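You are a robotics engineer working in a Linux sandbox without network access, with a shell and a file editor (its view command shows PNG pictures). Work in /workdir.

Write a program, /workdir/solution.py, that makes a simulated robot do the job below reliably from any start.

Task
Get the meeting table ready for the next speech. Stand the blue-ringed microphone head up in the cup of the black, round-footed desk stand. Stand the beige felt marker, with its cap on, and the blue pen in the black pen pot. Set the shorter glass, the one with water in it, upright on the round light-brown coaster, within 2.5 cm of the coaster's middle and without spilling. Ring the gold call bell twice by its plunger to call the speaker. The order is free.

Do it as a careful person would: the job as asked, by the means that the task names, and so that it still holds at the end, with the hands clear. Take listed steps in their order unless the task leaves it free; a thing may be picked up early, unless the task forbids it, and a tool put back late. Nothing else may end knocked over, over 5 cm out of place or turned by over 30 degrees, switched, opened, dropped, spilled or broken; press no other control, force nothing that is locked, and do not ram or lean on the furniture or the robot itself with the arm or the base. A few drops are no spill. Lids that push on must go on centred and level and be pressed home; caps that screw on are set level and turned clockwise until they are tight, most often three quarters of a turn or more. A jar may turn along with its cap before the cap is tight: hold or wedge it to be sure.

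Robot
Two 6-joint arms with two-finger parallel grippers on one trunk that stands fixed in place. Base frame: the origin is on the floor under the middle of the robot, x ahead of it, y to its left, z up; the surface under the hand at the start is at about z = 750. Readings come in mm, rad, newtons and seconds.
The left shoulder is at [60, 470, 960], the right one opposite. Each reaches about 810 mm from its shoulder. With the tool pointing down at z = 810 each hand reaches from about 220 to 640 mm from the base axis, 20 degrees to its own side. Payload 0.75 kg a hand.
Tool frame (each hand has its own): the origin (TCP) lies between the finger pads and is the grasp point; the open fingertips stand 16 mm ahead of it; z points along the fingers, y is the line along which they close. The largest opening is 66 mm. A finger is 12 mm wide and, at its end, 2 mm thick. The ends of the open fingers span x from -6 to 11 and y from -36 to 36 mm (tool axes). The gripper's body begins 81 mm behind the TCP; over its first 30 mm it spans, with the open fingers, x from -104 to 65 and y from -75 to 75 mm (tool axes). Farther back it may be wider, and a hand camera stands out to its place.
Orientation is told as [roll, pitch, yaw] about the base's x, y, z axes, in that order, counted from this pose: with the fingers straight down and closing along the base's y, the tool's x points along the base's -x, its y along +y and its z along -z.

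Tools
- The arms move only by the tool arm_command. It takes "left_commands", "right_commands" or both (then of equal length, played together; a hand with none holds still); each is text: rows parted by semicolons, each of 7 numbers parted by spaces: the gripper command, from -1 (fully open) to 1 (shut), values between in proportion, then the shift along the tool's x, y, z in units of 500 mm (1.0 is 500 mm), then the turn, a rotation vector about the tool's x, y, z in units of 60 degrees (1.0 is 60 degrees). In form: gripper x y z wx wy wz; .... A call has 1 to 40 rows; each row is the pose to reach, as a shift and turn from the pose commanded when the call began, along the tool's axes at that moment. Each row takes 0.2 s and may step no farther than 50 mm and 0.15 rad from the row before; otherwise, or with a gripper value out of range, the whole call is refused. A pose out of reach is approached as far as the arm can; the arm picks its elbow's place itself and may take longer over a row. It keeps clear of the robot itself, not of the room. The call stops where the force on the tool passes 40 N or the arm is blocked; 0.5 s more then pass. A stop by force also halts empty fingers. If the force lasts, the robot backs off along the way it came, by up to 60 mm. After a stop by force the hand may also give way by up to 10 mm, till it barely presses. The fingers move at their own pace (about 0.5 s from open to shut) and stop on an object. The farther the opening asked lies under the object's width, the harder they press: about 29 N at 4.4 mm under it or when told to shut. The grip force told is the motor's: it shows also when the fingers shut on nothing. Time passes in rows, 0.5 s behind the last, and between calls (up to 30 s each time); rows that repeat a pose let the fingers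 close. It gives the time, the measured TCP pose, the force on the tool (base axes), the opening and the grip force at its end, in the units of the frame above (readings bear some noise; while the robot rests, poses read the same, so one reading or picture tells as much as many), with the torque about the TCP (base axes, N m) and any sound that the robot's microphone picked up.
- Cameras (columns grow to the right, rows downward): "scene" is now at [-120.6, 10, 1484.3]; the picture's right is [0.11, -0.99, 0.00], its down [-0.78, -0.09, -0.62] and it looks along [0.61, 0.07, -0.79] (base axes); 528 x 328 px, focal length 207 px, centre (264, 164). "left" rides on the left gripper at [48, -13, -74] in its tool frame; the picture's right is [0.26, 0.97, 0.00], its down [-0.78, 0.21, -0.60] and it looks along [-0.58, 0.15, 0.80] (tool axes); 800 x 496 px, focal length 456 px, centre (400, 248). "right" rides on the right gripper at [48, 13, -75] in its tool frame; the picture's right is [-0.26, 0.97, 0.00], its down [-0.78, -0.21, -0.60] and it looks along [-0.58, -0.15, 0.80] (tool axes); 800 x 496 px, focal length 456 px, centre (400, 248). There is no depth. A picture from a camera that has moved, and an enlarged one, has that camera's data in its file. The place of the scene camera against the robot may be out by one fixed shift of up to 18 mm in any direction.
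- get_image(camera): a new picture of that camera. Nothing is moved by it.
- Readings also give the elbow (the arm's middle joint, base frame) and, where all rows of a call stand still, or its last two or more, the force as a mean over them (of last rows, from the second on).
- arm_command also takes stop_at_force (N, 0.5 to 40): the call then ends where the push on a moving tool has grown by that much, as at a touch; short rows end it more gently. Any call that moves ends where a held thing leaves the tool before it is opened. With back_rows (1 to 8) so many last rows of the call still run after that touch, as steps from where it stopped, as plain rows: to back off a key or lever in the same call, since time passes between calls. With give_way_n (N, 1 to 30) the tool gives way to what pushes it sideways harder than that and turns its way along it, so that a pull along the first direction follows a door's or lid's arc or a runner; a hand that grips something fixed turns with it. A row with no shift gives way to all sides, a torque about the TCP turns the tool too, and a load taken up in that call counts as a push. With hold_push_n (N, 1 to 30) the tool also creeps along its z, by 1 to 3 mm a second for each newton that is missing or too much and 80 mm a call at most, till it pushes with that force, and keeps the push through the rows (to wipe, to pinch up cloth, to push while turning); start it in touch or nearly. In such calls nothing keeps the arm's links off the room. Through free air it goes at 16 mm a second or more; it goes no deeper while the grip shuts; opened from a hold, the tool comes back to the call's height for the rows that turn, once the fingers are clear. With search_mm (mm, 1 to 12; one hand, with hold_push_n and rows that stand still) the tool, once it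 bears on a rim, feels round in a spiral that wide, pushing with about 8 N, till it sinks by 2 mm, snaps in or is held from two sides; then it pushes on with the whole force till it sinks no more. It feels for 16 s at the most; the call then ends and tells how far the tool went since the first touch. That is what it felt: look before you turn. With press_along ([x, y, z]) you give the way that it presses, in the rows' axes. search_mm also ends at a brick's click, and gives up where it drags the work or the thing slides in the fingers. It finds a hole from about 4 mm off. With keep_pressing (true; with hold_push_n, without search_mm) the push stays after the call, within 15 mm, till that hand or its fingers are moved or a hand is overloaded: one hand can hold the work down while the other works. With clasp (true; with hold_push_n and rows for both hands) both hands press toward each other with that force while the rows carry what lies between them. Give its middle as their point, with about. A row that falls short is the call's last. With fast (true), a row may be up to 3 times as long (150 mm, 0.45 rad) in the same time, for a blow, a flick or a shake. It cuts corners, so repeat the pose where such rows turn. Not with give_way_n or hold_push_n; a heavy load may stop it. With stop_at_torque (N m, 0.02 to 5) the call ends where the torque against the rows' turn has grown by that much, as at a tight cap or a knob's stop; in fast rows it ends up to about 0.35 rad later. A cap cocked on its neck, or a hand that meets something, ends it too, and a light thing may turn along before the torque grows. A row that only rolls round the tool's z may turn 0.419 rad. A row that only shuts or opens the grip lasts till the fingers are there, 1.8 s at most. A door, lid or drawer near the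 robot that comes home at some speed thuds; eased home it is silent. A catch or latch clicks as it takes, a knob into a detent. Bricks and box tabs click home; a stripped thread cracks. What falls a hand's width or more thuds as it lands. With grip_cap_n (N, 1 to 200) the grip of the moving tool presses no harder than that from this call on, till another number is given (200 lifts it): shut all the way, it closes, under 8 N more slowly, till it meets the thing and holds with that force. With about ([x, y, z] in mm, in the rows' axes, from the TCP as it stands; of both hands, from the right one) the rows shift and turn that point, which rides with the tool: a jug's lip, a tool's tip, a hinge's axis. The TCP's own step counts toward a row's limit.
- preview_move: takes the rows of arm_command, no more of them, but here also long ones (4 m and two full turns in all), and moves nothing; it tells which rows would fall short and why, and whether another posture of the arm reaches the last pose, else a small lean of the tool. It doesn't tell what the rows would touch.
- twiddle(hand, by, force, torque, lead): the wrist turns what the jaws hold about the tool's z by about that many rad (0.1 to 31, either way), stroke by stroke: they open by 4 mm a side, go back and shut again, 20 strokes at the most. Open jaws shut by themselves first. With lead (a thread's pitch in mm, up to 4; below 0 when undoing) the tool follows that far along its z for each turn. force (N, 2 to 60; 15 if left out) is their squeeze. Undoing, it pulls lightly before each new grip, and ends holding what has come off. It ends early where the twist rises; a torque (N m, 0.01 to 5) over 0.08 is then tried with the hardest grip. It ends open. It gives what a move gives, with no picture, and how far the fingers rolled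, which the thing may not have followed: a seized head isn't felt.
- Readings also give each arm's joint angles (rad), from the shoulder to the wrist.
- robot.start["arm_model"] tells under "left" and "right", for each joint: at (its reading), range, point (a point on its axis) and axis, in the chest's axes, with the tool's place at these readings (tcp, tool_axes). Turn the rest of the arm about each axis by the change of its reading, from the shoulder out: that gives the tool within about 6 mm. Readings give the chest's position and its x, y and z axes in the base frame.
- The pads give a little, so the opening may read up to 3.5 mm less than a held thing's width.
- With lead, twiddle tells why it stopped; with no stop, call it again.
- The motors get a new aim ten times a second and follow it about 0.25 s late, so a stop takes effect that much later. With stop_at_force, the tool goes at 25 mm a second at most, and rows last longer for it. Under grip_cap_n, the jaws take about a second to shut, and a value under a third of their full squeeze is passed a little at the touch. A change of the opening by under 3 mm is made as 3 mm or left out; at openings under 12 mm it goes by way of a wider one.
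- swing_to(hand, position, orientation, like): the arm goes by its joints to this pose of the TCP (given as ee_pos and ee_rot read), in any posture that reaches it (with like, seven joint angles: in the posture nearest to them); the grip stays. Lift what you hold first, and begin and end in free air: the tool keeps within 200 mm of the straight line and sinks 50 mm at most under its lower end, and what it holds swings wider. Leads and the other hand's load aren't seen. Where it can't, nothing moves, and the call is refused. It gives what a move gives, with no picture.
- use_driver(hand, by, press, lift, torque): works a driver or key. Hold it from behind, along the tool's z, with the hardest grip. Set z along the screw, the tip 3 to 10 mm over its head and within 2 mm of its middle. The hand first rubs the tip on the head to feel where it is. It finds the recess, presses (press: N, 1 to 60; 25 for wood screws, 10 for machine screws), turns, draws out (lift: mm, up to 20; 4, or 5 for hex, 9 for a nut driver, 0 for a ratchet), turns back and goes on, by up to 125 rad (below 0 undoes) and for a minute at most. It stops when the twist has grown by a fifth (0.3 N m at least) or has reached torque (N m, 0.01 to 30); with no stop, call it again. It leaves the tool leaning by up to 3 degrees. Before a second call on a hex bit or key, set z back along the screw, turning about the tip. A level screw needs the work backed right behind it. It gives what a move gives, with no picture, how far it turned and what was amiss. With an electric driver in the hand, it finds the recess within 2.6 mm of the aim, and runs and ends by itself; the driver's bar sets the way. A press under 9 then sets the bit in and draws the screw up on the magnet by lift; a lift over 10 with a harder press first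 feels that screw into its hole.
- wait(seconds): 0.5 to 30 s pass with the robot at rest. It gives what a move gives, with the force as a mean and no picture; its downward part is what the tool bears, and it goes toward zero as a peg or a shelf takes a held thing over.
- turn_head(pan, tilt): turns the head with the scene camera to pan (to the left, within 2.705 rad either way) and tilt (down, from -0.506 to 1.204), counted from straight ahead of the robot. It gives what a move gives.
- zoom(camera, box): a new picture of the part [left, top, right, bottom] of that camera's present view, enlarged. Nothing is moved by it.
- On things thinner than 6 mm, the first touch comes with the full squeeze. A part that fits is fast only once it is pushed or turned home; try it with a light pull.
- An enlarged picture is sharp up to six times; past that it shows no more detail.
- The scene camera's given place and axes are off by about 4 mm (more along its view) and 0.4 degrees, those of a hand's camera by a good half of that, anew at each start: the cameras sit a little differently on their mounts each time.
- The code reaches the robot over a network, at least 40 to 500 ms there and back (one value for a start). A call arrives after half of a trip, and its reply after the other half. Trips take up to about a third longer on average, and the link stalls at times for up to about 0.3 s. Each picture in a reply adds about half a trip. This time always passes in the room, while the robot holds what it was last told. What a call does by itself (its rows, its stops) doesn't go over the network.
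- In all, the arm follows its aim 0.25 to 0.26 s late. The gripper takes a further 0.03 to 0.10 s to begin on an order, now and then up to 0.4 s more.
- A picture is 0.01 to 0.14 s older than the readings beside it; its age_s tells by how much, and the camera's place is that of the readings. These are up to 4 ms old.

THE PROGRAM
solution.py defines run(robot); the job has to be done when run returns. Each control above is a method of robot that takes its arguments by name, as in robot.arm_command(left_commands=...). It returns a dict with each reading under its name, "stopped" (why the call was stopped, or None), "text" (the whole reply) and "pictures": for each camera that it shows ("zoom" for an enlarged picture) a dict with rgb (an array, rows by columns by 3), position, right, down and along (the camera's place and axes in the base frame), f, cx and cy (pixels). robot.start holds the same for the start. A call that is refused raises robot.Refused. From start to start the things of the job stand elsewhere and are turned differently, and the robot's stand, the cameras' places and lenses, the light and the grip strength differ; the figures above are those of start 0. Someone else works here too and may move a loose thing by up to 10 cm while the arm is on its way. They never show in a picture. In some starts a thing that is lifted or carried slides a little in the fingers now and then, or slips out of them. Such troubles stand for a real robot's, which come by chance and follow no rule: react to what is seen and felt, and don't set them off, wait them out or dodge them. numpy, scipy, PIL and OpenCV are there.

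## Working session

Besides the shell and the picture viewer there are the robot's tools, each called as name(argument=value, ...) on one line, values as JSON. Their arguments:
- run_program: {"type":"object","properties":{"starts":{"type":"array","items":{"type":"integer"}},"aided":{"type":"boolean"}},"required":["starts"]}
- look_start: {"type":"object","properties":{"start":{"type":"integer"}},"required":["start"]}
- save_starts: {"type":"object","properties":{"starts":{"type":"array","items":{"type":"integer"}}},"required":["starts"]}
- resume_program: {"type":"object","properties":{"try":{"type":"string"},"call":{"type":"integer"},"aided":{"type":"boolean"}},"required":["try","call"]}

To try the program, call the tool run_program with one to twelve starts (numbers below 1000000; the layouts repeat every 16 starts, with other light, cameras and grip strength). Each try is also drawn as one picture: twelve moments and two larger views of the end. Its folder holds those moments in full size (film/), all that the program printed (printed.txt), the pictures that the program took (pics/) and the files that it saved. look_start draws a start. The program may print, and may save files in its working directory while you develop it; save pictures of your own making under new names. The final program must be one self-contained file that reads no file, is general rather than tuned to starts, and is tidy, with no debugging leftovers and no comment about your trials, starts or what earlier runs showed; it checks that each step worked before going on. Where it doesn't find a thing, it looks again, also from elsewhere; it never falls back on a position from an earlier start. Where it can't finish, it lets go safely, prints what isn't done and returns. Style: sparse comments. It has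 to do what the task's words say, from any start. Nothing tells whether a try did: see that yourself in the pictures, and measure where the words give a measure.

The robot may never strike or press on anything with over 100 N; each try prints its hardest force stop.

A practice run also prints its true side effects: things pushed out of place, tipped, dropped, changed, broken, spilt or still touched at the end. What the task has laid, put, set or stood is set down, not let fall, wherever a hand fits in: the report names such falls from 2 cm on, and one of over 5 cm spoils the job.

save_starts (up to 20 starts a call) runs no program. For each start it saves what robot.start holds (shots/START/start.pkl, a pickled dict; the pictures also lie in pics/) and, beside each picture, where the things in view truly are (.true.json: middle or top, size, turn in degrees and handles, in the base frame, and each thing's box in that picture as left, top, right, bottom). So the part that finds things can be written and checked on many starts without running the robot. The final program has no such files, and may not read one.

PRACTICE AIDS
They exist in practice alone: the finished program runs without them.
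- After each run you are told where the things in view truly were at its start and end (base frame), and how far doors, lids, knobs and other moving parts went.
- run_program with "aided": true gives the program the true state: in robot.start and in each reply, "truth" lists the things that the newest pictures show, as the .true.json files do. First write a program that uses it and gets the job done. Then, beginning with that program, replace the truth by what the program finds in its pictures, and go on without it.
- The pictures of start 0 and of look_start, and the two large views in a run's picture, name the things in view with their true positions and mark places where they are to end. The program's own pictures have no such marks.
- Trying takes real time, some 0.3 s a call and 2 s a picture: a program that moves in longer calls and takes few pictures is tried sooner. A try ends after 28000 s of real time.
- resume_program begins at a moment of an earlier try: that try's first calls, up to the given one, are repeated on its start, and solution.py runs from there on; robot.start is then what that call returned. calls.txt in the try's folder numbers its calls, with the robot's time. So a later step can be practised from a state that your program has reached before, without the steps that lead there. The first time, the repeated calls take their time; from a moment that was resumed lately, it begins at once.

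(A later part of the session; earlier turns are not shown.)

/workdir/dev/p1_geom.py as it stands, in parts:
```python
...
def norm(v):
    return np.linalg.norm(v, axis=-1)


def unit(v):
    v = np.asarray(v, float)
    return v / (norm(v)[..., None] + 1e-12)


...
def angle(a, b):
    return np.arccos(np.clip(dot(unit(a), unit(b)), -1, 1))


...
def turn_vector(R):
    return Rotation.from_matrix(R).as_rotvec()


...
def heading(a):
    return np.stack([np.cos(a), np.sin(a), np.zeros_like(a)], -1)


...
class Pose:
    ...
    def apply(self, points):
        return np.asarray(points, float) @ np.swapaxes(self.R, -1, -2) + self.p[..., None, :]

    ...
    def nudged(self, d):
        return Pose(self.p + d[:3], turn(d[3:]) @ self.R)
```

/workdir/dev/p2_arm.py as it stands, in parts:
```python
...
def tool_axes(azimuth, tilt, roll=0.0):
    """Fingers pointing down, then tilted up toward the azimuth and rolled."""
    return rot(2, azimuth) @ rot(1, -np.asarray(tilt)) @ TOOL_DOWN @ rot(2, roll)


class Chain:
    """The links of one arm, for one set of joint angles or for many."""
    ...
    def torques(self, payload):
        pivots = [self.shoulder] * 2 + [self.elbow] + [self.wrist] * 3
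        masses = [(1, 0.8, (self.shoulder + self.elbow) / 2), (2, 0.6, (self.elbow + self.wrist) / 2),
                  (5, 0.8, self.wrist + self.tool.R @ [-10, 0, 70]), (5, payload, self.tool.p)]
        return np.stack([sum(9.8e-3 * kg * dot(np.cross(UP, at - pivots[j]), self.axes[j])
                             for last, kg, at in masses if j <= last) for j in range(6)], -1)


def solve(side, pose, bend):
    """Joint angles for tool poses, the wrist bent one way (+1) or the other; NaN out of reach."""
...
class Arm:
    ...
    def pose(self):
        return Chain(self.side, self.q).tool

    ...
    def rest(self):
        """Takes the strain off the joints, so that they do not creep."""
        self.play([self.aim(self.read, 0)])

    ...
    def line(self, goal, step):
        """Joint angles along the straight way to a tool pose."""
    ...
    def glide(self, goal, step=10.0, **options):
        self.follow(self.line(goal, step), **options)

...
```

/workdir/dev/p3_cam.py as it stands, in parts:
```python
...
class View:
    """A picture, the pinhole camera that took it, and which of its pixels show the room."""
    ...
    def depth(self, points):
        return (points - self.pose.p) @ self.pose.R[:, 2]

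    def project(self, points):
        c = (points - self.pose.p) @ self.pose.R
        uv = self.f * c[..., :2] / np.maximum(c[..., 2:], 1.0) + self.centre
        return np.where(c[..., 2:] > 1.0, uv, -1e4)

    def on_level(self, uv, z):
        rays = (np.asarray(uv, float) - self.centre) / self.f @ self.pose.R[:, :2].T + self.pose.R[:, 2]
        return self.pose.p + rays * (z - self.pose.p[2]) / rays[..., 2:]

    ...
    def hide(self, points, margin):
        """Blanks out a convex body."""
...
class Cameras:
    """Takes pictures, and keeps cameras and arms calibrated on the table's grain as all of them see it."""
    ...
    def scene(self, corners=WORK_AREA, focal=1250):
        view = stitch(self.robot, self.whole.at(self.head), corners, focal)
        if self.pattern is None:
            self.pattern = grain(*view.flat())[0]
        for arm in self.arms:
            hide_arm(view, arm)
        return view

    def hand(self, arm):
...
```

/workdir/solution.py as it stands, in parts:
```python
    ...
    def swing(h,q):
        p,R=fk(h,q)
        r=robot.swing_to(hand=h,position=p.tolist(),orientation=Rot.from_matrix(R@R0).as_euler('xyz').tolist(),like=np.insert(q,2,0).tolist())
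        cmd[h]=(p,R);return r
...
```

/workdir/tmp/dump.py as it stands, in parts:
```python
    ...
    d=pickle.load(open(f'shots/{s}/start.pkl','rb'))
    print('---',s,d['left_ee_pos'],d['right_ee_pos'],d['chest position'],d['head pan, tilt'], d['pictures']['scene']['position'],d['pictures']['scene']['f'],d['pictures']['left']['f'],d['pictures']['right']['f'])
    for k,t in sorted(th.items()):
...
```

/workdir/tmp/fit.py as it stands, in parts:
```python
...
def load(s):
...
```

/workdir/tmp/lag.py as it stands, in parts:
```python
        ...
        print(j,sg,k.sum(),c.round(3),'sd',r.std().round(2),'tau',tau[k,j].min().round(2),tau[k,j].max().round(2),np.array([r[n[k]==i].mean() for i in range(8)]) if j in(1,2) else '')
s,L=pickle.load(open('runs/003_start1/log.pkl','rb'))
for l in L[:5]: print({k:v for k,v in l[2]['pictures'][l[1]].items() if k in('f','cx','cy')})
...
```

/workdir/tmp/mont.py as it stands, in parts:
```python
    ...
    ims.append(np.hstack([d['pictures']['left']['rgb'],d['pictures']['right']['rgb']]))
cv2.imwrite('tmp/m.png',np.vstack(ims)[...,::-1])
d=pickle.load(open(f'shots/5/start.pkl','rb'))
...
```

```bash
cd /workdir
cat > dev/p4_body.py <<'E'


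# --------------------------------------------------------- the robot's body


def loft(sections, spacing):
    """Points on a bar whose sections are given as (z, least x, most x, least y, most y)."""
    points = []
    for a, b in zip(np.array(sections[:-1], float), np.array(sections[1:], float)):
        for z, x0, x1, y0, y1 in np.linspace(a, b, int(abs(a[0] - b[0]) / spacing) + 2):
            xs, ys = (np.linspace(lo, hi, int(abs(hi - lo) / spacing) + 2) for lo, hi in ((x0, x1), (y0, y1)))
            points += [(x, y, z) for x in xs for y in ys if x in (x0, x1) or y in (y0, y1)]
    return np.unique(np.round(points, 1), axis=0)


FINGER = loft([(15, -3, 8, 0, 2), (0, -8, 11, 1.5, 8), (-58, -29, 29, 7, 27), (-82, -22, 22, 7, 27)], 11)
PALM = [loft([(-81, -38, 28, -76, 76), (-108, -38, 28, -76, 76)], 20),
        loft([(-73, 30, 65, -25, 25), (-100, 30, 65, -25, 25)], 20),
        loft([(-98, -106, -38, -24, 24), (-148, -118, -38, -24, 24)], 26),
        loft([(-108, -32, 32, -36, 36), (-225, -32, 32, -36, 36)], 34)]
LINK = 40.0


def fingers(opening):
    return [(FINGER + [0, opening / 2, 0]) * [1, s, 1] for s in (1, -1)]


def hide_arm(view, arm, own=False):
    chain = Chain(arm.side, arm.q)
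    for part in fingers(arm.width) + ([] if own else PALM):
        view.hide(chain.tool.apply(part), 2.5 if own else 5)
    if not own:
        for a, b in ((chain.shoulder, chain.elbow), (chain.elbow, chain.wrist)):
            view.hide(np.linspace(a, b, 5), LINK + 5)
E
cat > dev/lib.py <<'E'
import glob,os,pickle,sys,time,json
for _f in sorted(glob.glob('/workdir/dev/p[0-9]*.py')): exec(compile(open(_f).read(),_f,'exec'))
np.set_printoptions(suppress=True,precision=2,linewidth=200)
E
cat > tmp/design.py <<'E'
exec(open('dev/lib.py').read())
rng=np.random.default_rng(1)
park={'right':solve(1,Pose(np.array([330,-470,1080.]),tool_axes(0.,0.)),1),'left':solve(-1,Pose(np.array([280,400,1080.]),tool_axes(0.,0.)),1)}
print({k:np.degrees(v) for k,v in park.items()})
s,L=pickle.load(open('runs/003_start1/log.pkl','rb'))
whole=View(L[0][2]['pictures']['scene'])
BODY=np.vstack(fingers(66)+PALM)
def cam(h):
    sd=SIDE[h];R=np.array([[-.26*sd,.97,0],[-.78,-.21*sd,-.6],[-.58,-.15*sd,.8]]).T
    return Pose(np.array([48,13*sd,-75.]),Rotation.from_matrix(R).as_matrix())
lens=View(L[-1][2]['pictures']['left'])
def setx(x):
    head=whole.pose.nudged(x[:6]*np.repeat([10,.4*DEG],3));y=x[6:].reshape(3,6)
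    return head,y[0]*np.repeat([1.5,3],3)*DEG,y[1]*np.repeat([.1,.7],3)*DEG,y[2]*np.repeat([3,.4*DEG],3)
def jac(f):
    r=f(np.zeros(24));return np.array([(f(np.eye(24)[i]*1e-3)-r)/1e-3 for i in range(24)]).T
def info(h,q):
    sd=SIDE[h];c=Chain(sd,q);tau=c.torques(0);v=lens.at(c.tool@cam(h));v.free=np.ones((496,800),np.uint8)
    for p in fingers(66): v.hide(c.tool.apply(p),3)
    P=MAP[::22,::22].reshape(-1,3);P=P[(P[:,0]>300)&(P[:,0]<790)&(P[:,1]>-420)&(P[:,1]<250)]
    uv=v.project(P);k=(uv>20).all(1)&(uv<[780,476]).all(1)&(norm(P-v.pose.p)**2<1000*(v.pose.p[2]-750));P=P[k];uv=uv[k]
    k=v.free[uv[:,1].astype(int),uv[:,0].astype(int)]>0;P=P[k];uv=uv[k]
    if len(P)<130: return None
    su=whole.project(P)
    def f(x):
        head,o,g,m=setx(x)
        return (lens.at(Chain(sd,q+o+g*tau).tool@cam(h).nudged(m)).on_level(uv,750)-whole.at(head).on_level(su,750))[:,:2].ravel()
    J=jac(f)/.6*np.sqrt(50/len(P));return J.T@J
def sample(h,zlo,zhi,tmax):
    sd=SIDE[h]
    p=rng.uniform([320,-330,zlo],[620,80,zhi]) if h=='right' else rng.uniform([320,-150,zlo],[560,220,zhi])
    az=np.degrees(np.arctan2(p[1]+470*sd,p[0]-60))
    par=np.r_[(p/10).round()*10,(np.array([az+rng.uniform(-50,50),rng.uniform(-20,tmax),rng.uniform(-180,180)])/5).round()*5]
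    q=solve(sd,Pose(par[:3],tool_axes(*par[3:]*DEG)),1)
    ok=np.all((q>JOINT_LOW)&(q<JOINT_HIGH)) and abs(q[3])<1.9 and q[4]>.25 and q[2]>.6
    return (par,q) if ok else (None,None)
def clear(h,a,b): return Chain(SIDE[h],np.linspace(a,b,25)).tool.apply(BODY)[...,2].min()
for h in SIDE:
    sd=SIDE[h];T=[]
    while len(T)<40:
        par,q=sample(h,760,930,80)
        if q is None or abs(par[5])>60: continue
        tau=Chain(sd,q).torques(0)
        def f(x):
            head,o,g,m=setx(x);P=Chain(sd,q).tool.p
            return Chain(sd,q+o+g*tau).tool.p-whole.at(head).on_level(whole.project(P),P[2])
        T.append(jac(f))
    T=np.vstack(T);C=[]
    while len(C)<250:
        par,q=sample(h,920,1010,80)
        if q is None or clear(h,q,q)<915: continue
        I=info(h,q)
        if I is not None: C.append((par,q,I))
    def cost(ix): return np.sqrt(np.trace(T@np.linalg.inv(np.eye(24)+sum(C[i][2] for i in ix))@T.T)/40)
    for n in (4,5,6):
        ix=list(range(n))
        for it in range(3):
            for k in range(n): ix[k]=min(range(len(C)),key=lambda j:cost(ix[:k]+[j]+ix[k+1:]))
        best=None
        for perm in itertools.permutations(ix):
            Q=[park[h]]+[C[i][1] for i in perm]+[park[h]];t=sum(np.abs(a-b).max() for a,b in zip(Q,Q[1:]))
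            if best is None or t<best[0]:
                c=min(clear(h,a,b) for a,b in zip(Q,Q[1:]))
                if c>905: best=(t,perm,c)
        print(h,n,cost(ix),best)
        if best and n>4:
            for i in best[1]: print('   ',C[i][0].astype(int).tolist(),np.degrees(C[i][1]).round().astype(int).tolist())
E
time python tmp/design.py
```

```text
{'right': array([  0.  , -16.77, 103.85,   0.  ,  92.92,   0.  ]), 'left': array([ 17.65, -24.13, 110.  ,  -0.  ,  94.13,  17.65])}
left 4 0.5199835887477343 (np.float64(9.877651836444581), (229, 59, 146, 201), np.float64(915.1323934524714))
left 5 0.3741704024543329 (np.float64(10.69329534126057), (201, 83, 52, 229, 224), np.float64(911.6836354575175))
    [510, 180, 1000, -80, 60, 145] [16, 21, 93, 68, 57, 115]
    [460, -140, 1000, -70, 70, -125] [52, 45, 57, 62, 19, 58]
    [450, 130, 970, -70, -10, 35] [43, 43, 41, -5, 105, -63]
    [330, 160, 980, -5, 70, -145] [74, 5, 128, -89, 61, -86]
    [330, -10, 940, -15, 20, -35] [66, 32, 68, -17, 68, 91]
left 6 0.2888352515795381 (np.float64(9.973263290626004), (224, 229, 228, 8, 96, 83), np.float64(906.7162068120575))
    [330, -10, 940, -15, 20, -35] [66, 32, 68, -17, 68, 91]
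    [330, 160, 980, -5, 70, -145] [74, 5, 128, -89, 61, -86]
    [520, 180, 1000, -15, 50, 180] [39, 12, 100, -43, 27, -125]
    [430, 70, 1000, -65, 15, 60] [45, 29, 62, 5, 76, -80]
    [520, 220, 940, -30, -10, 65] [29, 46, 41, 0, 103, -66]
    [460, -140, 1000, -70, 70, -125] [52, 45, 57, 62, 19, 58]
right 4 0.49148387977030084 (np.float64(8.61014175817921), (47, 96, 104, 185), np.float64(919.5630127563705))
right 5 0.3389957200406179 (np.float64(7.37714795857311), (228, 96, 112, 142, 151), np.float64(915.8846754301758))
    [500, -200, 950, 15, -10, -65] [31, 44, 45, 3, 102, -49]
    [410, -230, 1000, 80, 80, 125] [8, 9, 126, 96, 70, -9]
    [580, 0, 1000, 75, 60, 145] [33, 48, 44, 51, 49, 81]
    [370, -10, 990, 15, 5, 70] [57, 42, 39, -3, 95, 112]
    [340, -130, 990, 35, 30, 20] [55, 0, 108, -14, 44, 48]
right 6 0.2918640635606184 (np.float64(12.591680380265892), (167, 62, 89, 2, 247, 18), np.float64(909.3164263133309))
    [360, -140, 950, 5, 25, 25] [56, 10, 102, -24, 54, 88]
    [480, -160, 940, 60, -5, -175] [37, 40, 52, -2, 92, 162]
    [340, -90, 960, 85, 55, 110] [39, 8, 118, 77, 37, 5]
    [590, -200, 990, 70, 80, -130] [10, 33, 88, 97, 59, 110]
    [500, -270, 1010, -10, 25, -95] [31, 12, 88, -18, 62, -48]
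    [490, 60, 970, 5, 60, -170] [63, 53, 40, -58, 61, -93]
real	0m7.205s
user	0m6.581s
sys	0m0.280s
```

```bash
cd /workdir
cat > dev/build.py <<'E'
import sys,glob
parts=sorted(glob.glob('/workdir/dev/p[0-9]*.py'))
extra=sys.argv[1:]
open('/workdir/solution.py','w').write(''.join(open(f).read() for f in parts+extra))
compile(open('/workdir/solution.py').read(),'solution.py','exec')
print('built',len(open('/workdir/solution.py').readlines()),'lines')
E
cat > dev/x_collect.py <<'E'

import pickle, time
np.set_printoptions(suppress=True,precision=2,linewidth=200)
PARK={'left':[280,400,1080,0,0,0],'right':[330,-470,1080,0,0,0]}
TOUR={'left':[[510,180,1000,-80,60,145],[460,-140,1000,-70,70,-125],[450,130,970,-70,-10,35],[330,160,980,-5,70,-145],[330,-10,940,-15,20,-35]],
'right':[[500,-200,950,15,-10,-65],[410,-230,1000,80,80,125],[580,0,1000,75,60,145],[370,-10,990,15,5,70],[340,-130,990,35,30,20]]}
def run(robot):
    out=open('out.txt','w');t0=time.time()
    def pr(*a): print('%.0f'%(time.time()-t0),*a,file=out,flush=True)
    L=[]
    def keep(tag,v): L.append((tag,dict(rgb=v.rgb,p=v.pose.p,R=v.pose.R,f=v.f,centre=v.centre,free=v.free)))
    arms=[Arm(robot,h) for h in SIDE];left,right=arms
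    def J(a,p): return solve(a.side,Pose(np.array(p[:3],float),tool_axes(*np.array(p[3:])*DEG)),1)
    for a in arms: a.swing(J(a,PARK[a.hand]))
    cams=Cameras(robot,arms);S=cams.scene();pr('scene')
    for a in arms:
        for p in TOUR[a.hand]:
            a.swing(J(a,p));a.rest();v=cams.hand(a);pr(a.hand,v.matched,len(cams.sightings[-1][2]))
        a.swing(J(a,PARK[a.hand]))
    pr(cams.errors)
    truth={}
    for t in robot.start['truth']+robot.get_image(camera='scene')['truth']:
        if 'centre' in t: truth[t['name']]=t
    BODY=np.vstack(fingers(66)+PALM)
    for a,names in ((left,['felt marker','pen pot','coaster','microphone desk stand']),(right,['blue-ringed microphone','water glass','pen','pen pot','call bell','microphone desk stand'])):
        for n in names:
            if n not in truth: continue
            c=np.array(truth[n]['centre']);az=np.arctan2(c[1]+470*a.side,c[0]-60)
            for tilt in (25,35,45,55,65,72):
                R=tool_axes(az,tilt*DEG);p=c-heading(az)*(20+tilt*1.4);p[2]=925
                q=solve(a.side,Pose(p,R),1)
                if np.all((q>JOINT_LOW)&(q<JOINT_HIGH)) and q[4]>.3 and q[2]>.6 and abs(q[3])<2 and Chain(a.side,np.linspace(a.q,q,20)).tool.apply(BODY)[...,2].min()>885: break
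            else: continue
            a.swing(q);a.rest();e0=a.pose.p-p;before=cams.errors.copy();P0=a.pose.p
            v=cams.hand(a);keep((a.hand,n),v);pr(a.hand,n,tilt,v.matched,'swing miss',e0,'cal change',a.pose.p-P0)
            g=Pose(p,R);es=[]
            for k in range(4):
                a.glide(g if k==0 else a.pose+(p-a.pose.p));es.append(a.pose.p-p)
            pr('   settle',*es,np.degrees(turn_vector(a.pose.R@R.T)))
            es=[]
            for d in ([0,0,40],[0,0,20],[0,0,10],[0,0,5],[0,0,0],R[:,2]*-40,R[:,2]*-20,[0,0,0]):
                a.glide(g+np.array(d,float));es.append(a.pose.p-p-d)
            pr('   moves',*es)
        a.swing(J(a,PARK[a.hand]))
    S.pose=cams.head;keep(('scene',''),S)
    pr(cams.errors,np.degrees(left.bias),np.degrees(right.bias))
    pickle.dump((truth,L),open('views.pkl','wb'))
E
python dev/build.py dev/x_collect.py
```

```text
built 609 lines
```

run_program(starts=[0,4,7], aided=true)

```text
start 0: the program ran to its end; ended at 346 s after 292 calls; force stops 0; side effects: none; picture: runs/005_start0/film.png
truly, at the start (base frame, mm): blue-ringed microphone middle [349.0, -246.0, 770.0], turned 91.0 degrees; cup of the desk stand top [550.0, -230.0, 770.0], turned 0.0 degrees; felt marker middle [511.0, 193.0, 758.0], turned -79.0 degrees; pen pot top [530.0, 70.0, 754.0], turned 0.0 degrees; pen middle [490.0, -121.0, 755.0], turned 177.0 degrees; water glass middle [348.0, -73.0, 810.0], turned 121.0 degrees; coaster middle [392.0, 102.0, 753.0], turned 3.0 degrees; bell plunger middle [650.0, -100.0, 809.0], slid to -0.0 (shut 0.0, open 6.0); blue microphone switch middle [347.0, -257.0, 789.0], slid to -0.0 (shut 0.0, open 10.0); blue microphone's battery cap middle [240.0, -260.0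, 764.0], turned 91.0 degrees; mobile phone middle [355.0, 208.0, 755.0], turned 3.0 degrees; microphone desk stand middle [550.0, -230.0, 797.0], turned 0.0 degrees; phone stopwatch key middle [416.0, 211.0, 761.0], slid to -0.0 (shut 0.0, open 1.0); marker cap middle [454.0, 183.0, 760.0], turned -79.0 degrees; pen pot middle [530.0, 70.0, 799.0], turned 0.0 degrees; call bell middle [650.0, -100.0, 773.0], turned 0.0 degrees
truly, at the end (base frame, mm): blue-ringed microphone middle [349.0, -246.0, 770.0], turned 91.0 degrees; cup of the desk stand top [550.0, -230.0, 770.0], turned 0.0 degrees; felt marker middle [511.0, 193.0, 758.0], turned -79.0 degrees; pen middle [490.0, -121.0, 755.0], turned 177.0 degrees; water glass middle [348.0, -73.0, 810.0], turned 121.0 degrees; coaster middle [392.0, 102.0, 753.0], turned 3.0 degrees; bell plunger middle [650.0, -100.0, 809.0], slid to -0.0 (shut 0.0, open 6.0); blue microphone switch middle [347.0, -257.0, 789.0], slid to -0.0 (shut 0.0, open 10.0); mobile phone middle [355.0, 208.0, 755.0], turned 3.0 degrees; blue microphone's battery cap middle [240.0, -260.0, 764.0], turned 91.0 degrees; marker cap middle [454.0, 183.0, 760.0], turned -79.0 degrees; agenda middle [420.0, -750.0, 750.0], its own corners [[322.0, -833.0, 751.0], [531.0, -815.0, 750.0], [518.0, -667.0, 750.0], [309.0, -685.0, 750.0]], 100% lying open
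truly, parts that move: bell plunger slides from 0 (shut) to 6 (open) mm: -0 at the start, -0 to -0 on the way, -0 at the end; blue microphone switch slides from 0 (shut) to 10 (open) mm: -0 at the start, -0 to -0 on the way, -0 at the end; phone stopwatch key slides from 0 (shut) to 1 (open) mm: -0 at the start, -0 to -0 on the way, -0 at the end

start 4: the program ran to its end; ended at 377 s after 292 calls; force stops 0; side effects: none; picture: runs/005_start4/film.png
truly, at the start (base frame, mm): blue-ringed microphone middle [349.0, -246.0, 770.0], turned 91.0 degrees; cup of the desk stand top [550.0, -230.0, 770.0], turned 0.0 degrees; felt marker middle [511.0, 193.0, 758.0], turned -79.0 degrees; pen pot top [530.0, 70.0, 754.0], turned 0.0 degrees; pen middle [516.0, -90.0, 755.0], turned -138.0 degrees; water glass middle [391.0, -94.0, 810.0], turned 42.0 degrees; coaster middle [420.0, 66.0, 753.0], turned -3.0 degrees; mobile phone middle [355.0, 208.0, 755.0], turned 3.0 degrees; microphone desk stand middle [550.0, -230.0, 797.0], turned 0.0 degrees; phone stopwatch key middle [416.0, 211.0, 761.0], slid to -0.0 (shut 0.0, open 1.0); marker cap middle [454.0, 183.0, 760.0], turned -79.0 degrees; pen pot middle [530.0, 70.0, 799.0], turned 0.0 degrees; blue microphone's battery cap middle [240.0, -260.0, 764.0], turned 91.0 degrees; call bell middle [650.0, -100.0, 773.0], turned 0.0 degrees; wooden gavel middle [646.0, 130.0, 786.0], turned 0.0 degrees
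truly, at the end (base frame, mm): blue-ringed microphone middle [349.0, -246.0, 770.0], turned 91.0 degrees; cup of the desk stand top [550.0, -230.0, 770.0], turned 0.0 degrees; felt marker middle [511.0, 193.0, 758.0], turned -79.0 degrees; pen pot top [530.0, 70.0, 754.0], turned 0.0 degrees; pen middle [516.0, -90.0, 755.0], turned -138.0 degrees; water glass middle [391.0, -94.0, 810.0], turned 42.0 degrees; coaster middle [420.0, 66.0, 753.0], turned -3.0 degrees; bell plunger middle [650.0, -100.0, 809.0], slid to -0.0 (shut 0.0, open 6.0); blue microphone switch middle [347.0, -257.0, 789.0], slid to -0.0 (shut 0.0, open 10.0); mobile phone middle [355.0, 208.0, 755.0], turned 3.0 degrees; blue microphone's battery cap middle [240.0, -260.0, 764.0], turned 91.0 degrees; marker cap middle [454.0, 183.0, 760.0], turned -79.0 degrees; agenda middle [420.0, -750.0, 750.0], its own corners [[322.0, -833.0, 751.0], [531.0, -815.0, 750.0], [518.0, -667.0, 750.0], [309.0, -685.0, 750.0]], 100% lying open
truly, parts that move: phone stopwatch key slides from 0 (shut) to 1 (open) mm: -0 at the start, -0 to -0 on the way, -0 at the end; bell plunger slides from 0 (shut) to 6 (open) mm: -0 at the start, -0 to -0 on the way, -0 at the end; blue microphone switch slides from 0 (shut) to 10 (open) mm: -0 at the start, -0 to -0 on the way, -0 at the end

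start 7: the program ran to its end; ended at 322 s after 292 calls; force stops 0; side effects: none; picture: runs/005_start7/film.png
truly, at the start (base frame, mm): blue-ringed microphone middle [349.0, -296.0, 770.0], turned 91.0 degrees; cup of the desk stand top [550.0, -280.0, 770.0], turned 0.0 degrees; felt marker middle [511.0, 143.0, 758.0], turned -79.0 degrees; pen pot top [530.0, 20.0, 754.0], turned 0.0 degrees; pen middle [501.0, -143.0, 755.0], turned -10.0 degrees; water glass middle [340.0, -173.0, 810.0], turned 51.0 degrees; coaster middle [386.0, -18.0, 753.0], turned 170.0 degrees; bell plunger middle [650.0, -150.0, 809.0], slid to -0.0 (shut 0.0, open 6.0); mobile phone middle [355.0, 158.0, 755.0], turned 3.0 degrees; phone stopwatch key middle [416.0, 161.0, 761.0], slid to -0.0 (shut 0.0, open 1.0); marker cap middle [454.0, 133.0, 760.0], turned -79.0 degrees; pen pot middle [530.0, 20.0, 799.0], turned 0.0 degrees; blue microphone's battery cap middle [240.0, -310.0, 764.0], turned 91.0 degrees; microphone desk stand middle [550.0, -280.0, 797.0], turned 0.0 degrees; wooden gavel middle [646.0, 80.0, 786.0], turned 0.0 degrees; call bell middle [650.0, -150.0, 773.0], turned 0.0 degrees
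truly, at the end (base frame, mm): blue-ringed microphone middle [349.0, -296.0, 770.0], turned 91.0 degrees; cup of the desk stand top [550.0, -280.0, 770.0], turned 0.0 degrees; felt marker middle [511.0, 143.0, 758.0], turned -79.0 degrees; pen pot top [530.0, 20.0, 754.0], turned 0.0 degrees; pen middle [501.0, -143.0, 755.0], turned -10.0 degrees; water glass middle [340.0, -173.0, 810.0], turned 51.0 degrees; coaster middle [386.0, -18.0, 753.0], turned 170.0 degrees; bell plunger middle [650.0, -150.0, 809.0], slid to -0.0 (shut 0.0, open 6.0); blue microphone switch middle [347.0, -307.0, 789.0], slid to -0.0 (shut 0.0, open 10.0); blue microphone's battery cap middle [240.0, -310.0, 764.0], turned 91.0 degrees; mobile phone middle [355.0, 158.0, 755.0], turned 3.0 degrees; microphone desk stand middle [550.0, -280.0, 797.0], turned 0.0 degrees
truly, parts that move: bell plunger slides from 0 (shut) to 6 (open) mm: -0 at the start, -0 to -0 on the way, -0 at the end; phone stopwatch key slides from 0 (shut) to 1 (open) mm: -0 at the start, -0 to -0 on the way, -0 at the end; blue microphone switch slides from 0 (shut) to 10 (open) mm: -0 at the start, -0 to -0 on the way, -0 at the end
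```

```bash
cd /workdir; cat runs/005_start0/out.txt | cut -c1-260; echo; grep -v -e settle -e moves runs/005_start4/out.txt | cut -c1-200 | head -40
```

```text
18 scene
25 left True 75
31 left True 97
40 left True 76
47 left True 74
56 left True 97
65 right True 77
73 right True 94
79 right True 75
87 right True 85
94 right True 84
97 [ 0.09  0.62  0.36  0.03  0.74 -1.19  0.19  0.08  0.09 -0.37  0.29 -0.32  0.   -0.04 -0.24  0.17  0.08 -0.1  -1.2   0.09 -0.57 -0.01  0.03  0.13 -0.07 -0.32  0.77  0.19 -0.17 -0.32 -0.    0.14 -1.36
  0.04 -0.04  2.6  -0.01  0.04 -1.07 -0.88 -0.41 -0.06]
103 left felt marker 25 False swing miss [-0.43  0.83 -0.49] cal change [0. 0. 0.]
116    settle [1.56 0.18 0.47] [-0.36 -0.03 -0.48] [ 0.76 -0.03  1.4 ] [ 0.3  0.8 -1.2] [ 0.11 -0.55 -0.19]
147    moves [ 0.48 -0.23  0.14] [ 0.19  0.18 -0.56] [ 0.78  0.49 -0.  ] [-0.72  1.39 -0.93] [-0.97  1.6  -2.5 ] [-0.78 -0.35  0.38] [1.35 0.74 0.96] [-0.3   0.14  0.2 ]
152 left pen pot 25 True swing miss [0.24 0.18 1.98] cal change [ 0.14 -0.39  0.24]
165    settle [-1.48  1.51 -1.65] [ 0.37 -0.38  0.86] [-0.29  0.24  0.74] [ 1.1  -1.17  0.86] [0.25 0.36 0.11]
194    moves [ 0.14 -0.35  1.26] [-0.25  1.72 -2.93] [-0.26  0.24 -0.65] [-0.22  0.63 -2.66] [0.58 0.44 1.43] [0.22 0.45 0.02] [ 0.41 -0.09  0.25] [ 1.15 -0.77  2.59]
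198 left coaster 25 True swing miss [ 0.55 -0.09  0.72] cal change [-0.17  0.01 -0.6 ]
210    settle [-0.32 -0.11  0.34] [ 0.24 -0.4   0.43] [-0.23  0.09  0.01] [ 0.29 -0.03 -0.1 ] [-0.03 -0.25 -0.42]
233    moves [ 0.33  1.25 -0.77] [-1.47  0.54 -0.8 ] [ 0.36  0.87 -0.88] [0.06 1.3  0.  ] [-0.4   0.11  0.06] [-0.01 -0.12  0.5 ] [ 0.03  0.79 -1.64] [-0.21  0.43 -1.26]
241 right blue-ringed microphone 25 True swing miss [-1.48 -1.1   1.5 ] cal change [-0.03 -0.1   0.11]
253    settle [0.29 1.18 0.08] [-0.12 -1.22 -1.35] [ 0.01 -0.13 -0.67] [0.62 0.25 1.07] [ 0.7  -0.54  0.25]
279    moves [0.38 0.48 0.11] [ 0.24 -0.62 -1.25] [-0.48  0.41  0.02] [-0.17 -1.02 -0.38] [-0.93 -1.01 -0.96] [ 0.5  -0.27  0.38] [-0.57  0.39 -0.46] [-0.7   0.39  0.29]
285 right water glass 25 True swing miss [-0.43  0.92 -0.58] cal change [0.1  0.21 0.24]
297    settle [ 0.43 -0.1  -0.8 ] [-0.46  0.15  0.48] [ 0.55  0.08 -0.11] [-0.22  0.83 -0.13] [ 0.34  0.34 -0.15]
327    moves [ 0.88 -0.13  0.27] [-0.6  -0.51 -0.28] [ 0.09 -1.44  0.  ] [-0.99 -0.74 -2.94] [-0.04 -0.37 -0.43] [-0.79  0.59  1.3 ] [-0.26  0.34  0.59] [-0.51 -0.5  -0.46]
332 right pen 25 True swing miss [-0.27 -1.57 -2.02] cal change [ 0.29 -0.5  -0.14]
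346    settle [2.29 1.78 2.39] [1.4  1.45 0.12] [0.53 0.68 0.23] [ 0.71 -0.29  0.07] [ 1.13 -0.92 -0.29]
376    moves [-0.59  0.99  2.01] [-0.62 -1.13 -1.88] [-0.87  0.34 -0.74] [ 0.2  -0.58 -0.86] [-0.77  0.35  0.07] [-0.88 -0.13 -1.67] [0.45 0.6  1.67] [ 0.15 -0.21  0.29]
382 right pen pot 35 True swing miss [-1.03  1.67  0.21] cal change [0.09 0.49 0.48]
396    settle [-0.59 -0.83 -1.29] [-0.24  1.06  1.02] [-0.88 -0.13 -1.02] [ 0.21 -0.23 -0.94] [-0.18  1.81 -0.34]
427    moves [-0.33 -0.4  -1.47] [-0.86 -1.86 -2.76] [-1.42 -0.43 -1.24] [-0.6  -1.32 -1.59] [-1.05 -1.09 -2.54] [-0.06  1.39  1.45] [-1.33 -1.56 -1.68] [ 0.28 -0.29 -1.64]
432 right call bell 25 True swing miss [ 1.41 -0.93 -1.82] cal change [ 0.01 -0.13 -0.17]
443    settle [-1.03  0.37  1.08] [-0.7   0.45  1.48] [-2.5  -0.99 -5.36] [-0.5  -0.38  0.39] [ 0.56  1.03 -0.22]
473    moves [ 0.5   0.64 -0.76] [-1.    0.3  -0.96] [-1.88 -0.38  1.11] [1.6  1.17 2.14] [ 0.15 -0.16  3.05] [-0.11 -0.61  4.03] [0.77 0.77 3.25] [-0.22 -0.53 -1.31]
481 right microphone desk stand 25 True swing miss [-1.39 -0.28  0.35] cal change [ 0.14  0.   -0.11]
496    settle [-0.14  0.29 -0.17] [-0.22  0.02  0.07] [1.63 1.51 0.41] [-0.8  -1.19 -0.46] [0.58 0.62 0.02]
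527    moves [1.47 0.35 1.72] [ 0.21 -0.57 -1.96] [-1.41 -0.22 -1.  ] [0.04 0.98 0.43] [ 0.15  0.19 -0.06] [ 0.08  0.29 -0.63] [0.81 1.13 1.52] [1.37 0.56 1.48]
531 [ 0.26  0.53  0.17 -0.14  0.64 -0.96  0.18  0.37 -0.36 -0.37  0.27 -0.29 -0.   -0.52  1.39 -0.08 -0.3  -0.58 -1.33  0.14 -0.27 -0.01 -0.05  0.2  -0.1  -0.23  0.63  0.17 -0.18 -0.73  0.   -0.   -0.87
 -0.09 -0.08  4.1  -0.2   0.02 -0.87 -1.03 -0.42  2.58] [[ 0.01 -0.03  0.09 -0.09 -0.07 -0.18]
 [-0.    0.17 -0.07  0.05 -0.15 -0.16]] [[ 0.    0.05 -0.12 -0.16 -0.1  -0.01]
 [-0.   -0.03  0.34 -0.01  0.06 -0.24]]

21 scene
28 left True 75
35 left True 77
42 left True 70
49 left True 76
57 left True 89
67 right True 93
77 right True 69
85 right True 73
92 right True 88
99 right True 69
104 [-0.32 -1.37  0.26  0.35  0.46  0.44 -0.3   0.05  0.18  0.1   0.27 -0.15 -0.   -0.   -0.45  0.14  0.19  0.4  -0.32  0.3  -0.12 -0.53  0.34  0.02 -0.03 -0.13 -0.12  0.42  0.08 -0.84  0.    0.12  0.
  0.45 -0.13  0.03  0.76  0.41 -1.01 -0.83  0.23 -0.12]
112 left felt marker 25 True swing miss [-0.06  0.49 -0.99] cal change [ 0.1  -0.58  1.47]
161 left pen pot 25 True swing miss [ 0.43 -1.2   0.77] cal change [ 0.08 -0.18 -0.16]
207 left coaster 25 True swing miss [ 0.22 -0.26  0.72] cal change [-0.68  0.44 -0.16]
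253 right blue-ringed microphone 25 True swing miss [ 0.33 -0.65  3.93] cal change [ 0.4   0.12 -0.35]
297 right water glass 25 True swing miss [0.67 0.43 1.49] cal change [0.13 0.6  0.15]
349 right pen 25 True swing miss [ 0.94 -0.16  1.39] cal change [ 0.05 -0.32 -0.01]
397 right pen pot 35 True swing miss [-1.35 -0.05 -0.26] cal change [0.15 0.06 0.08]
446 right call bell 25 True swing miss [ 0.44 -0.98  1.37] cal change [ 0.18 -0.43  0.01]
498 right microphone desk stand 25 True swing miss [1.21 0.63 2.07] cal change [ 0.22 -0.02 -0.13]
549 [-0.18 -1.42  0.16  0.02  0.44  0.71 -0.3   0.04  0.02  0.12  0.23 -0.19  0.   -0.01  0.17  0.11 -0.17  0.59 -0.4   0.38  0.38 -0.51  0.13 -0.38 -0.08  0.04 -0.09  0.4   0.12 -0.9   0.    0.01 -0.
  0.38  0.2   0.35  0.68  0.02 -1.16 -1.2   0.32 -0.06] [[-0.05  0.16  0.06 -0.09 -0.17 -0.21]
 [ 0.04 -0.31  0.18  0.12 -0.05 -0.03]] [[-0.07  0.12 -0.02 -0.25 -0.13 -0.15]
 [ 0.12 -0.06  0.35  0.22 -0.01  0.13]]
```

```bash
cd /workdir
cat >> dev/lib.py <<'E'
def mkview(d):
    v=View.__new__(View);v.rgb=d['rgb'];v.pose=Pose(d['p'],d['R']);v.f=d['f'];v.centre=d['centre'];v.free=d['free'];v.layers={};return v
def loadviews(run):
    truth,L=pickle.load(open(f'/workdir/runs/{run}/views.pkl','rb'));return truth,[(t,mkview(d)) for t,d in L]
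E
cat > tmp/t.py <<'E'
exec(open('dev/lib.py').read())
def strip(v,o,a,s0,s1,w,k=6):
    side=unit(np.cross(a,v.pose.p-o))
    s,t=np.meshgrid(np.arange(s0,s1,1/k),np.arange(-w,w,1/k))
    uv=v.project(o+s[...,None]*a+t[...,None]*side).astype(np.float32)
    im=cv2.remap(v.rgb,uv,None,cv2.INTER_CUBIC)
    im=(255*(im/255.)**.7).astype(np.uint8)
    for x in range(int(np.ceil(s0/10))*10,s1,10):
        X=int((x-s0)*k);cv2.line(im,(X,0),(X,10),(0,255,0),1);cv2.putText(im,str(x),(X-10,22),0,.4,(0,255,0),1)
        for y in range(-int(w//5)*5,w,5): cv2.circle(im,(X,int((y+w)*k)),1,(255,0,0) if y else (255,255,0),-1)
    print('view angle to axis',np.degrees(angle(a,v.pose.p-o)))
    return np.pad(im,((0,4),(0,1560-im.shape[1]),(0,0)))
rows=[]
for run in ['005_start0','005_start4']:
    T,L=loadviews(run);V=dict(L)
    o=np.array(T['blue-ringed microphone']['centre']);a=unit(o-T["blue microphone's battery cap"]['centre']);print(a)
    if run.endswith('0'):
        for v in (V['scene',''],V['right','blue-ringed microphone']): rows.append(strip(v,o,a,-140,120,32))
        o=np.array(T['felt marker']['centre']);a=heading(11*DEG)
        for v in (V['scene',''],V['left','felt marker']): rows.append(strip(v,o,a,-90,80,13,9))
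    o=np.array(T['pen']['centre']);a=heading(T['pen']['yaw']*DEG)
    rows.append(strip(V['scene',''],o,a,-85,85,10,9))
cv2.imwrite('tmp/m.png',np.vstack(rows)[...,::-1])
E
python tmp/t.py
```

```text
[0.99 0.13 0.05]
view angle to axis 115.88393162092007
view angle to axis 116.19666419115957
view angle to axis 131.51253285765907
view angle to axis 113.75339862166078
view angle to axis 50.51855733096176
[0.99 0.13 0.05]
view angle to axis 64.0561002645575
```

View /workdir/tmp/m.png

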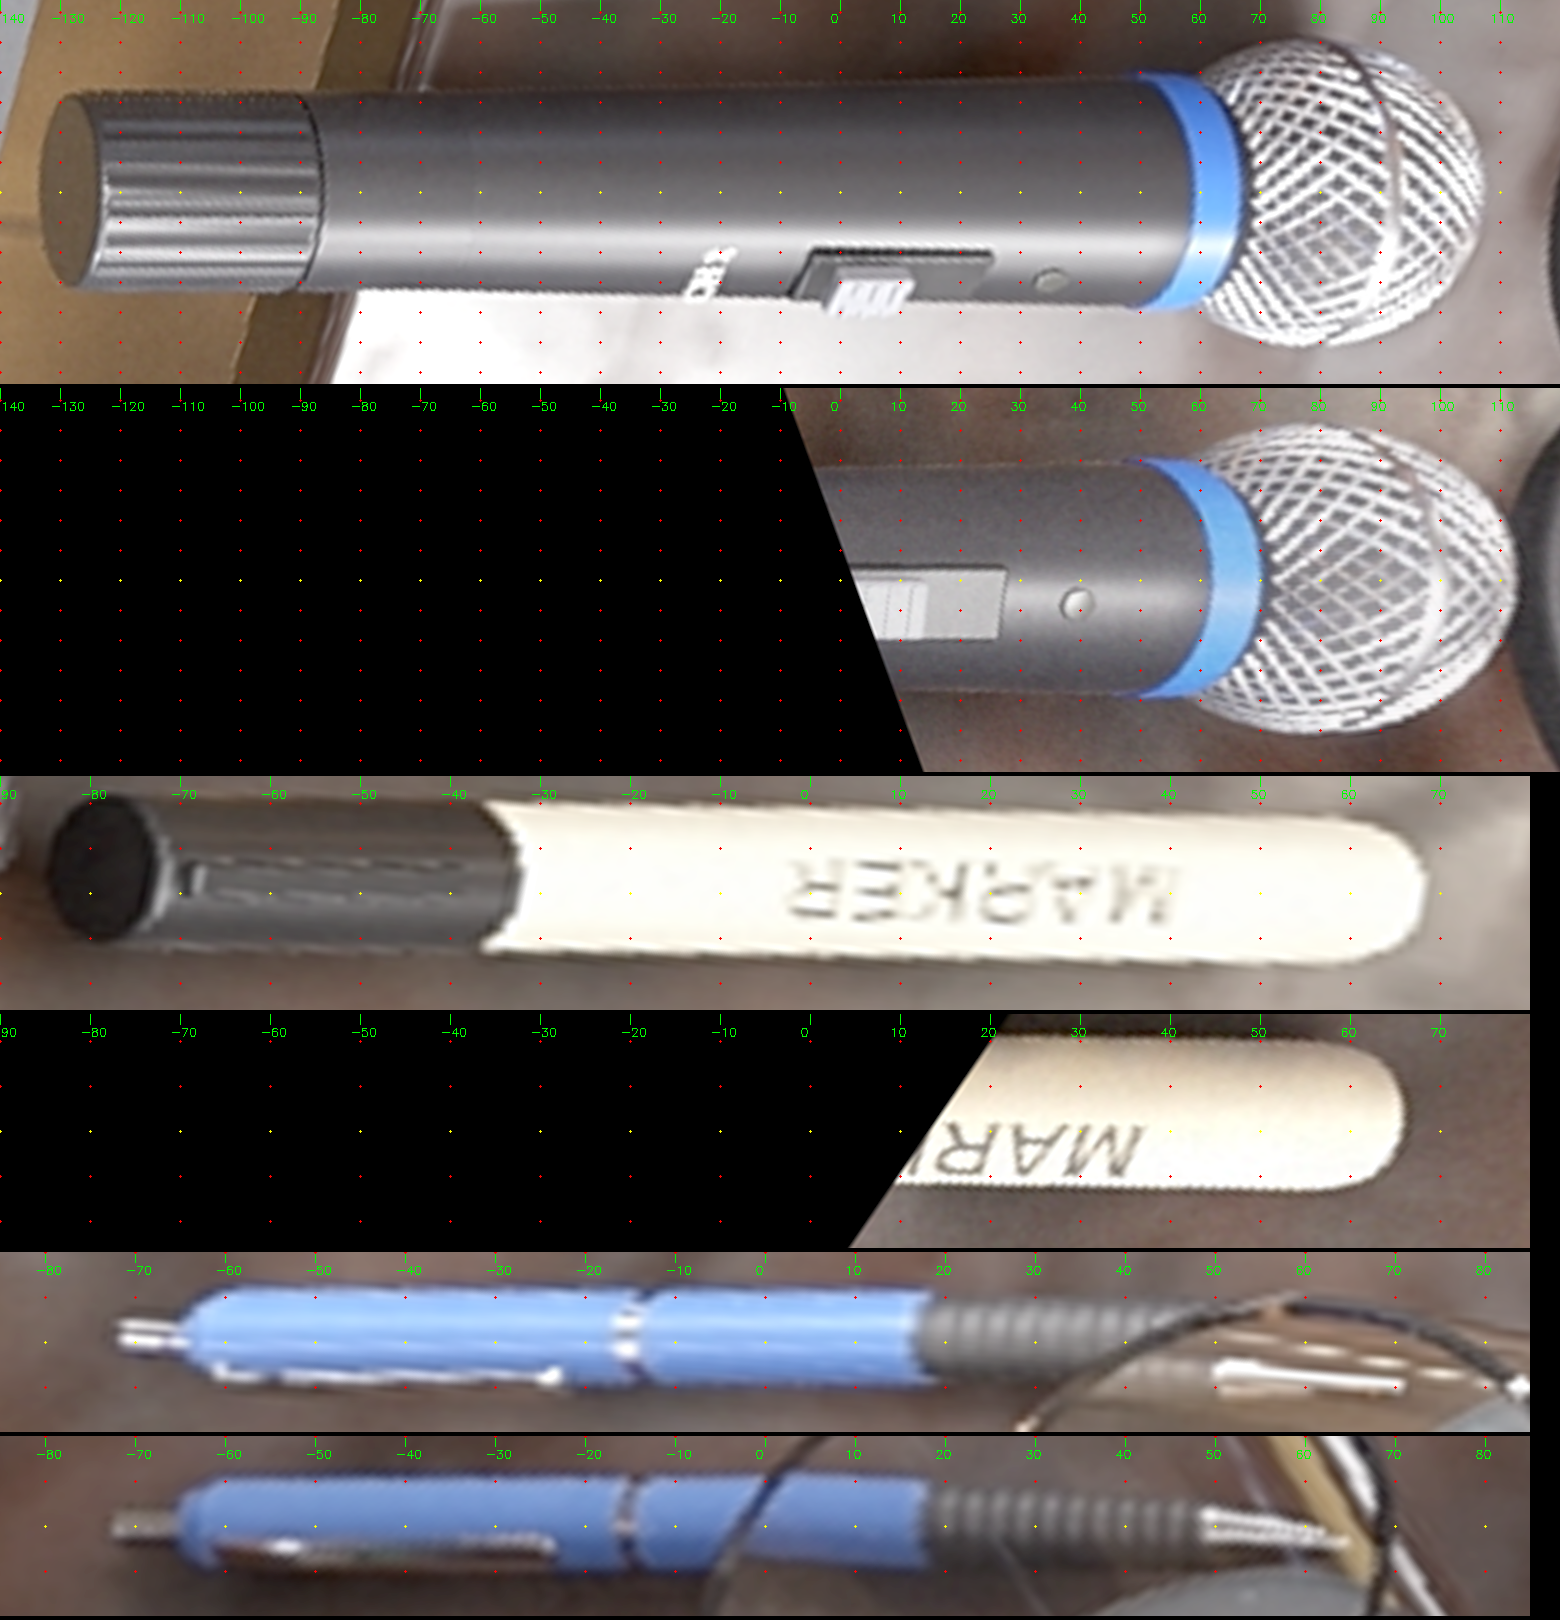

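```bash
cd /workdir
cat > dev/p5_shape.py <<'E'


# -------------------------------------------------------------- the things


@dataclass(eq=False)
class Shape:
    """A solid of revolution, described along its axis from the end at 0."""

    name: str
    profile: list  # (place on the axis, radius) of the outside
    sides: list  # stretches of the profile whose outline shows
    rings: list  # circles that show as edges: (place, radius, how)
    colours: list  # (from, to, colour)
    lies: tuple = None  # when lying: height of the axis at 0, and its rise
    mass: float = 0.0
    spacing: float = 5.0
    marks: tuple = field(init=False)

    def __post_init__(self):
        self.length = max(s for s, _ in self.profile)
        self.widest = max(r for _, r in self.profile)
        marks = []
        for a, b in self.sides:
            for s in np.linspace(a, b, int((b - a) / self.spacing) + 2):
                marks += [(s, self.radius(s), self.slope(s), side, 0, 0) for side in (-1, 1)]
        for s, r, how in self.rings:
            n = max(10, int(2 * np.pi * r / self.spacing))
            face = {"band": 0, "top": 1, "bottom": -1, "whole": 2}[how]
            marks += [(s, r, self.slope(s) * (face == 0), 0, a, face) for a in np.arange(n) * 2 * np.pi / n]
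        self.marks = tuple(np.array(marks, np.float32).T)

    def radius(self, s):
        return np.interp(s, *zip(*self.profile))

    def slope(self, s):
        return (self.radius(s + 0.5) - self.radius(s - 0.5)) / 1.0


def ball(middle, radius, first, last):
    return [(middle - radius * np.cos(a), radius * np.sin(a)) for a in np.linspace(first, last, 9) * DEG]


MIC = Shape("microphone", [(0, 16.2), (37, 16.5), (177.5, 19.4), (185.5, 19.6)] + ball(206.5, 25.3, 52, 180),
            sides=[(3, 183), (193, 222)],
            rings=[(0, 16, "bottom"), (37, 16.5, "band"), (177.5, 19.5, "band"), (185.5, 19.6, "band")],
            colours=[(10, 110, "dark"), (180, 183, "blue")], lies=(13.2, 0.052), mass=0.25)
MARKER = Shape("marker", [(0, 8), (40, 8.3), (40.1, 8.1), (134, 8.0), (138, 6.4), (140, 3.5)],
               sides=[(3, 135)], rings=[(0, 7.8, "bottom"), (40, 8.2, "band"), (138.5, 6, "top")],
               colours=[(6, 35, "dark"), (45, 133, "pale")], lies=(8.4, 0.0), mass=0.02)
PEN = Shape("pen", [(0, 0.5), (19, 4), (50.5, 4.9), (50.6, 5.2), (130, 5.2), (135, 2.6), (135.1, 1.7), (142, 1.7)],
            sides=[(4, 130)], rings=[(50.5, 5, "band"), (84, 5.2, "band"), (133, 3.8, "top")],
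            colours=[(23, 47, "dark"), (53, 130, "blue")], lies=(5.2, 0.0), mass=0.01)
STAND = Shape("desk stand", [(0, 62), (7, 62), (24, 23.5), (95, 23.5)], sides=[(28, 92)],
              rings=[(0, 62, "band"), (7, 61.5, "top"), (24, 23.5, "band"), (95, 23.5, "top"), (95, 19.5, "top")],
              colours=[(9, 90, "dark")])
POT = Shape("pen pot", [(0, 36), (98, 40)], sides=[(10, 90)],
            rings=[(0, 36, "band"), (5, 35, "whole"), (98, 37.5, "whole"), (93, 40, "band"), (97, 40, "whole")],
            colours=[(8, 90, "dark")])
GLASS = Shape("water glass", [(0, 28.5), (120, 31.5)], sides=[(8, 116)],
              rings=[(120, 31, "whole"), (72, 28.5, "whole"), (2, 28, "band")], colours=[], mass=0.35)
COASTER = Shape("coaster", [(0, 50), (6, 50)], sides=[], rings=[(6, 50, "top"), (0, 50, "band")],
                colours=[(6, 6, "cork")])
BELL = Shape("bell", [(0, 43), (9, 43), (10, 37)] + ball(9, 37, 92, 174) + [(58, 3), (58.1, 7), (61, 7)],
             sides=[(12, 38)], rings=[(0, 43, "band"), (11, 37, "band"), (61, 7, "top")], colours=[(18, 40, "gold")])
SHAPES = [BELL, MARKER, PEN, GLASS, MIC, POT, STAND, COASTER]


def outline(shape, base, axis, view):
    """For each pose: pixels on the shape's edges, the edges' directions, and which of them face the camera."""
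    s, r, slope, side, around, face = shape.marks
    B = ((base - view.pose.p) @ view.pose.R).astype(np.float32)[:, None]
    A = (axis @ view.pose.R).astype(np.float32)[:, None]
    height = -dot(B, A)
    U = -B - height[..., None] * A
    away = norm(U) + 1e-6
    U /= away[..., None]
    V = np.cross(A, U)
    limb = (r + slope * (height - s)) / away
    cos = np.where(side != 0, np.clip(limb, -1, 1), np.cos(around))
    sin = np.where(side != 0, side * np.sqrt(1 - cos * cos), np.sin(around))
    shows = np.where(side != 0, np.abs(limb) < 0.97, (cos > limb) | (face * (height - s) > 0) | (face == 2))
    radial = cos[..., None] * U + sin[..., None] * V
    point = B + s[:, None] * A + r[:, None] * radial
    tangent = np.where(side[:, None] != 0, A + slope[:, None] * radial, cos[..., None] * V - sin[..., None] * U)
    xy = point[..., :2] / np.maximum(point[..., 2:], 1)
    pixels = (view.f * xy + view.centre).astype(np.float32)
    return pixels, tangent[..., :2] - xy * tangent[..., 2:], shows & (point[..., 2] > 1)
E
cat >> dev/lib.py <<'E'
TN={'microphone':'blue-ringed microphone','marker':'felt marker','pen':'pen','desk stand':'microphone desk stand','pen pot':'pen pot','water glass':'water glass','coaster':'coaster','bell':'call bell'}
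def truepose(sh,T):
    if TN[sh.name] not in T: return None
    t=T[TN[sh.name]];c=np.array(t['centre'])
    if sh is MIC: a=unit(c-T["blue microphone's battery cap"]['centre']) if "blue microphone's battery cap" in T else unit([.99,.13,.052]);return c-128*a,a
    if sh is MARKER: a=heading((t['yaw']+89.5)*DEG);return c-77*a,a
    if sh is PEN: a=-heading(t['yaw']*DEG);return c-70*a,a
    return np.array([c[0],c[1],750.]),UP
def overlay(v,items,centre=None,half=80,size=520,dots=True):
    if centre is None: centre=items[0][1]+items[0][2]*items[0][0].length/2
    c=v.project(centre);h=half*v.f/v.depth(centre);k=size/2/h
    M=np.array([[k,0,size/2-k*c[0]],[0,k,size/2-k*c[1]]])
    im=(255*(v.rgb/255.)**.7).astype(np.uint8);im[v.free==0]=im[v.free==0]*np.array([1,.8,.8])
    im=cv2.warpAffine(im,M,(size,size),flags=cv2.INTER_CUBIC)
    for sh,b,a in items if dots else []:
        uv,t,ok=outline(sh,b[None],a[None],v)
        for p in uv[ok]: cv2.circle(im,tuple(((M[:,:2]@p+M[:,2])*16).astype(int).tolist()),20,(0,255,0),-1,cv2.LINE_AA,4)
    return im
def sheet(ims,n=3,name='/workdir/tmp/m.png'):
    ims=ims+[ims[0]*0]*(-len(ims)%n)
    cv2.imwrite(name,np.vstack([np.hstack(ims[i:i+n]) for i in range(0,len(ims),n)])[...,::-1])
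E
cat > tmp/t.py <<'E'
exec(open('dev/lib.py').read())
T,L=loadviews('005_start0');V=dict(L);ims=[]
for sh,vs,h in [(STAND,[('scene',''),('right','microphone desk stand')],75),(POT,[('scene',''),('left','pen pot')],70),(GLASS,[('scene',''),('right','water glass')],80),(BELL,[('scene',''),('right','call bell')],55),(COASTER,[('scene','')],60)]:
    for k in vs: ims.append(overlay(V[k],[(sh,*truepose(sh,T))],half=h))
sheet(ims)
E
python tmp/t.py
```

```text
(no output)
```

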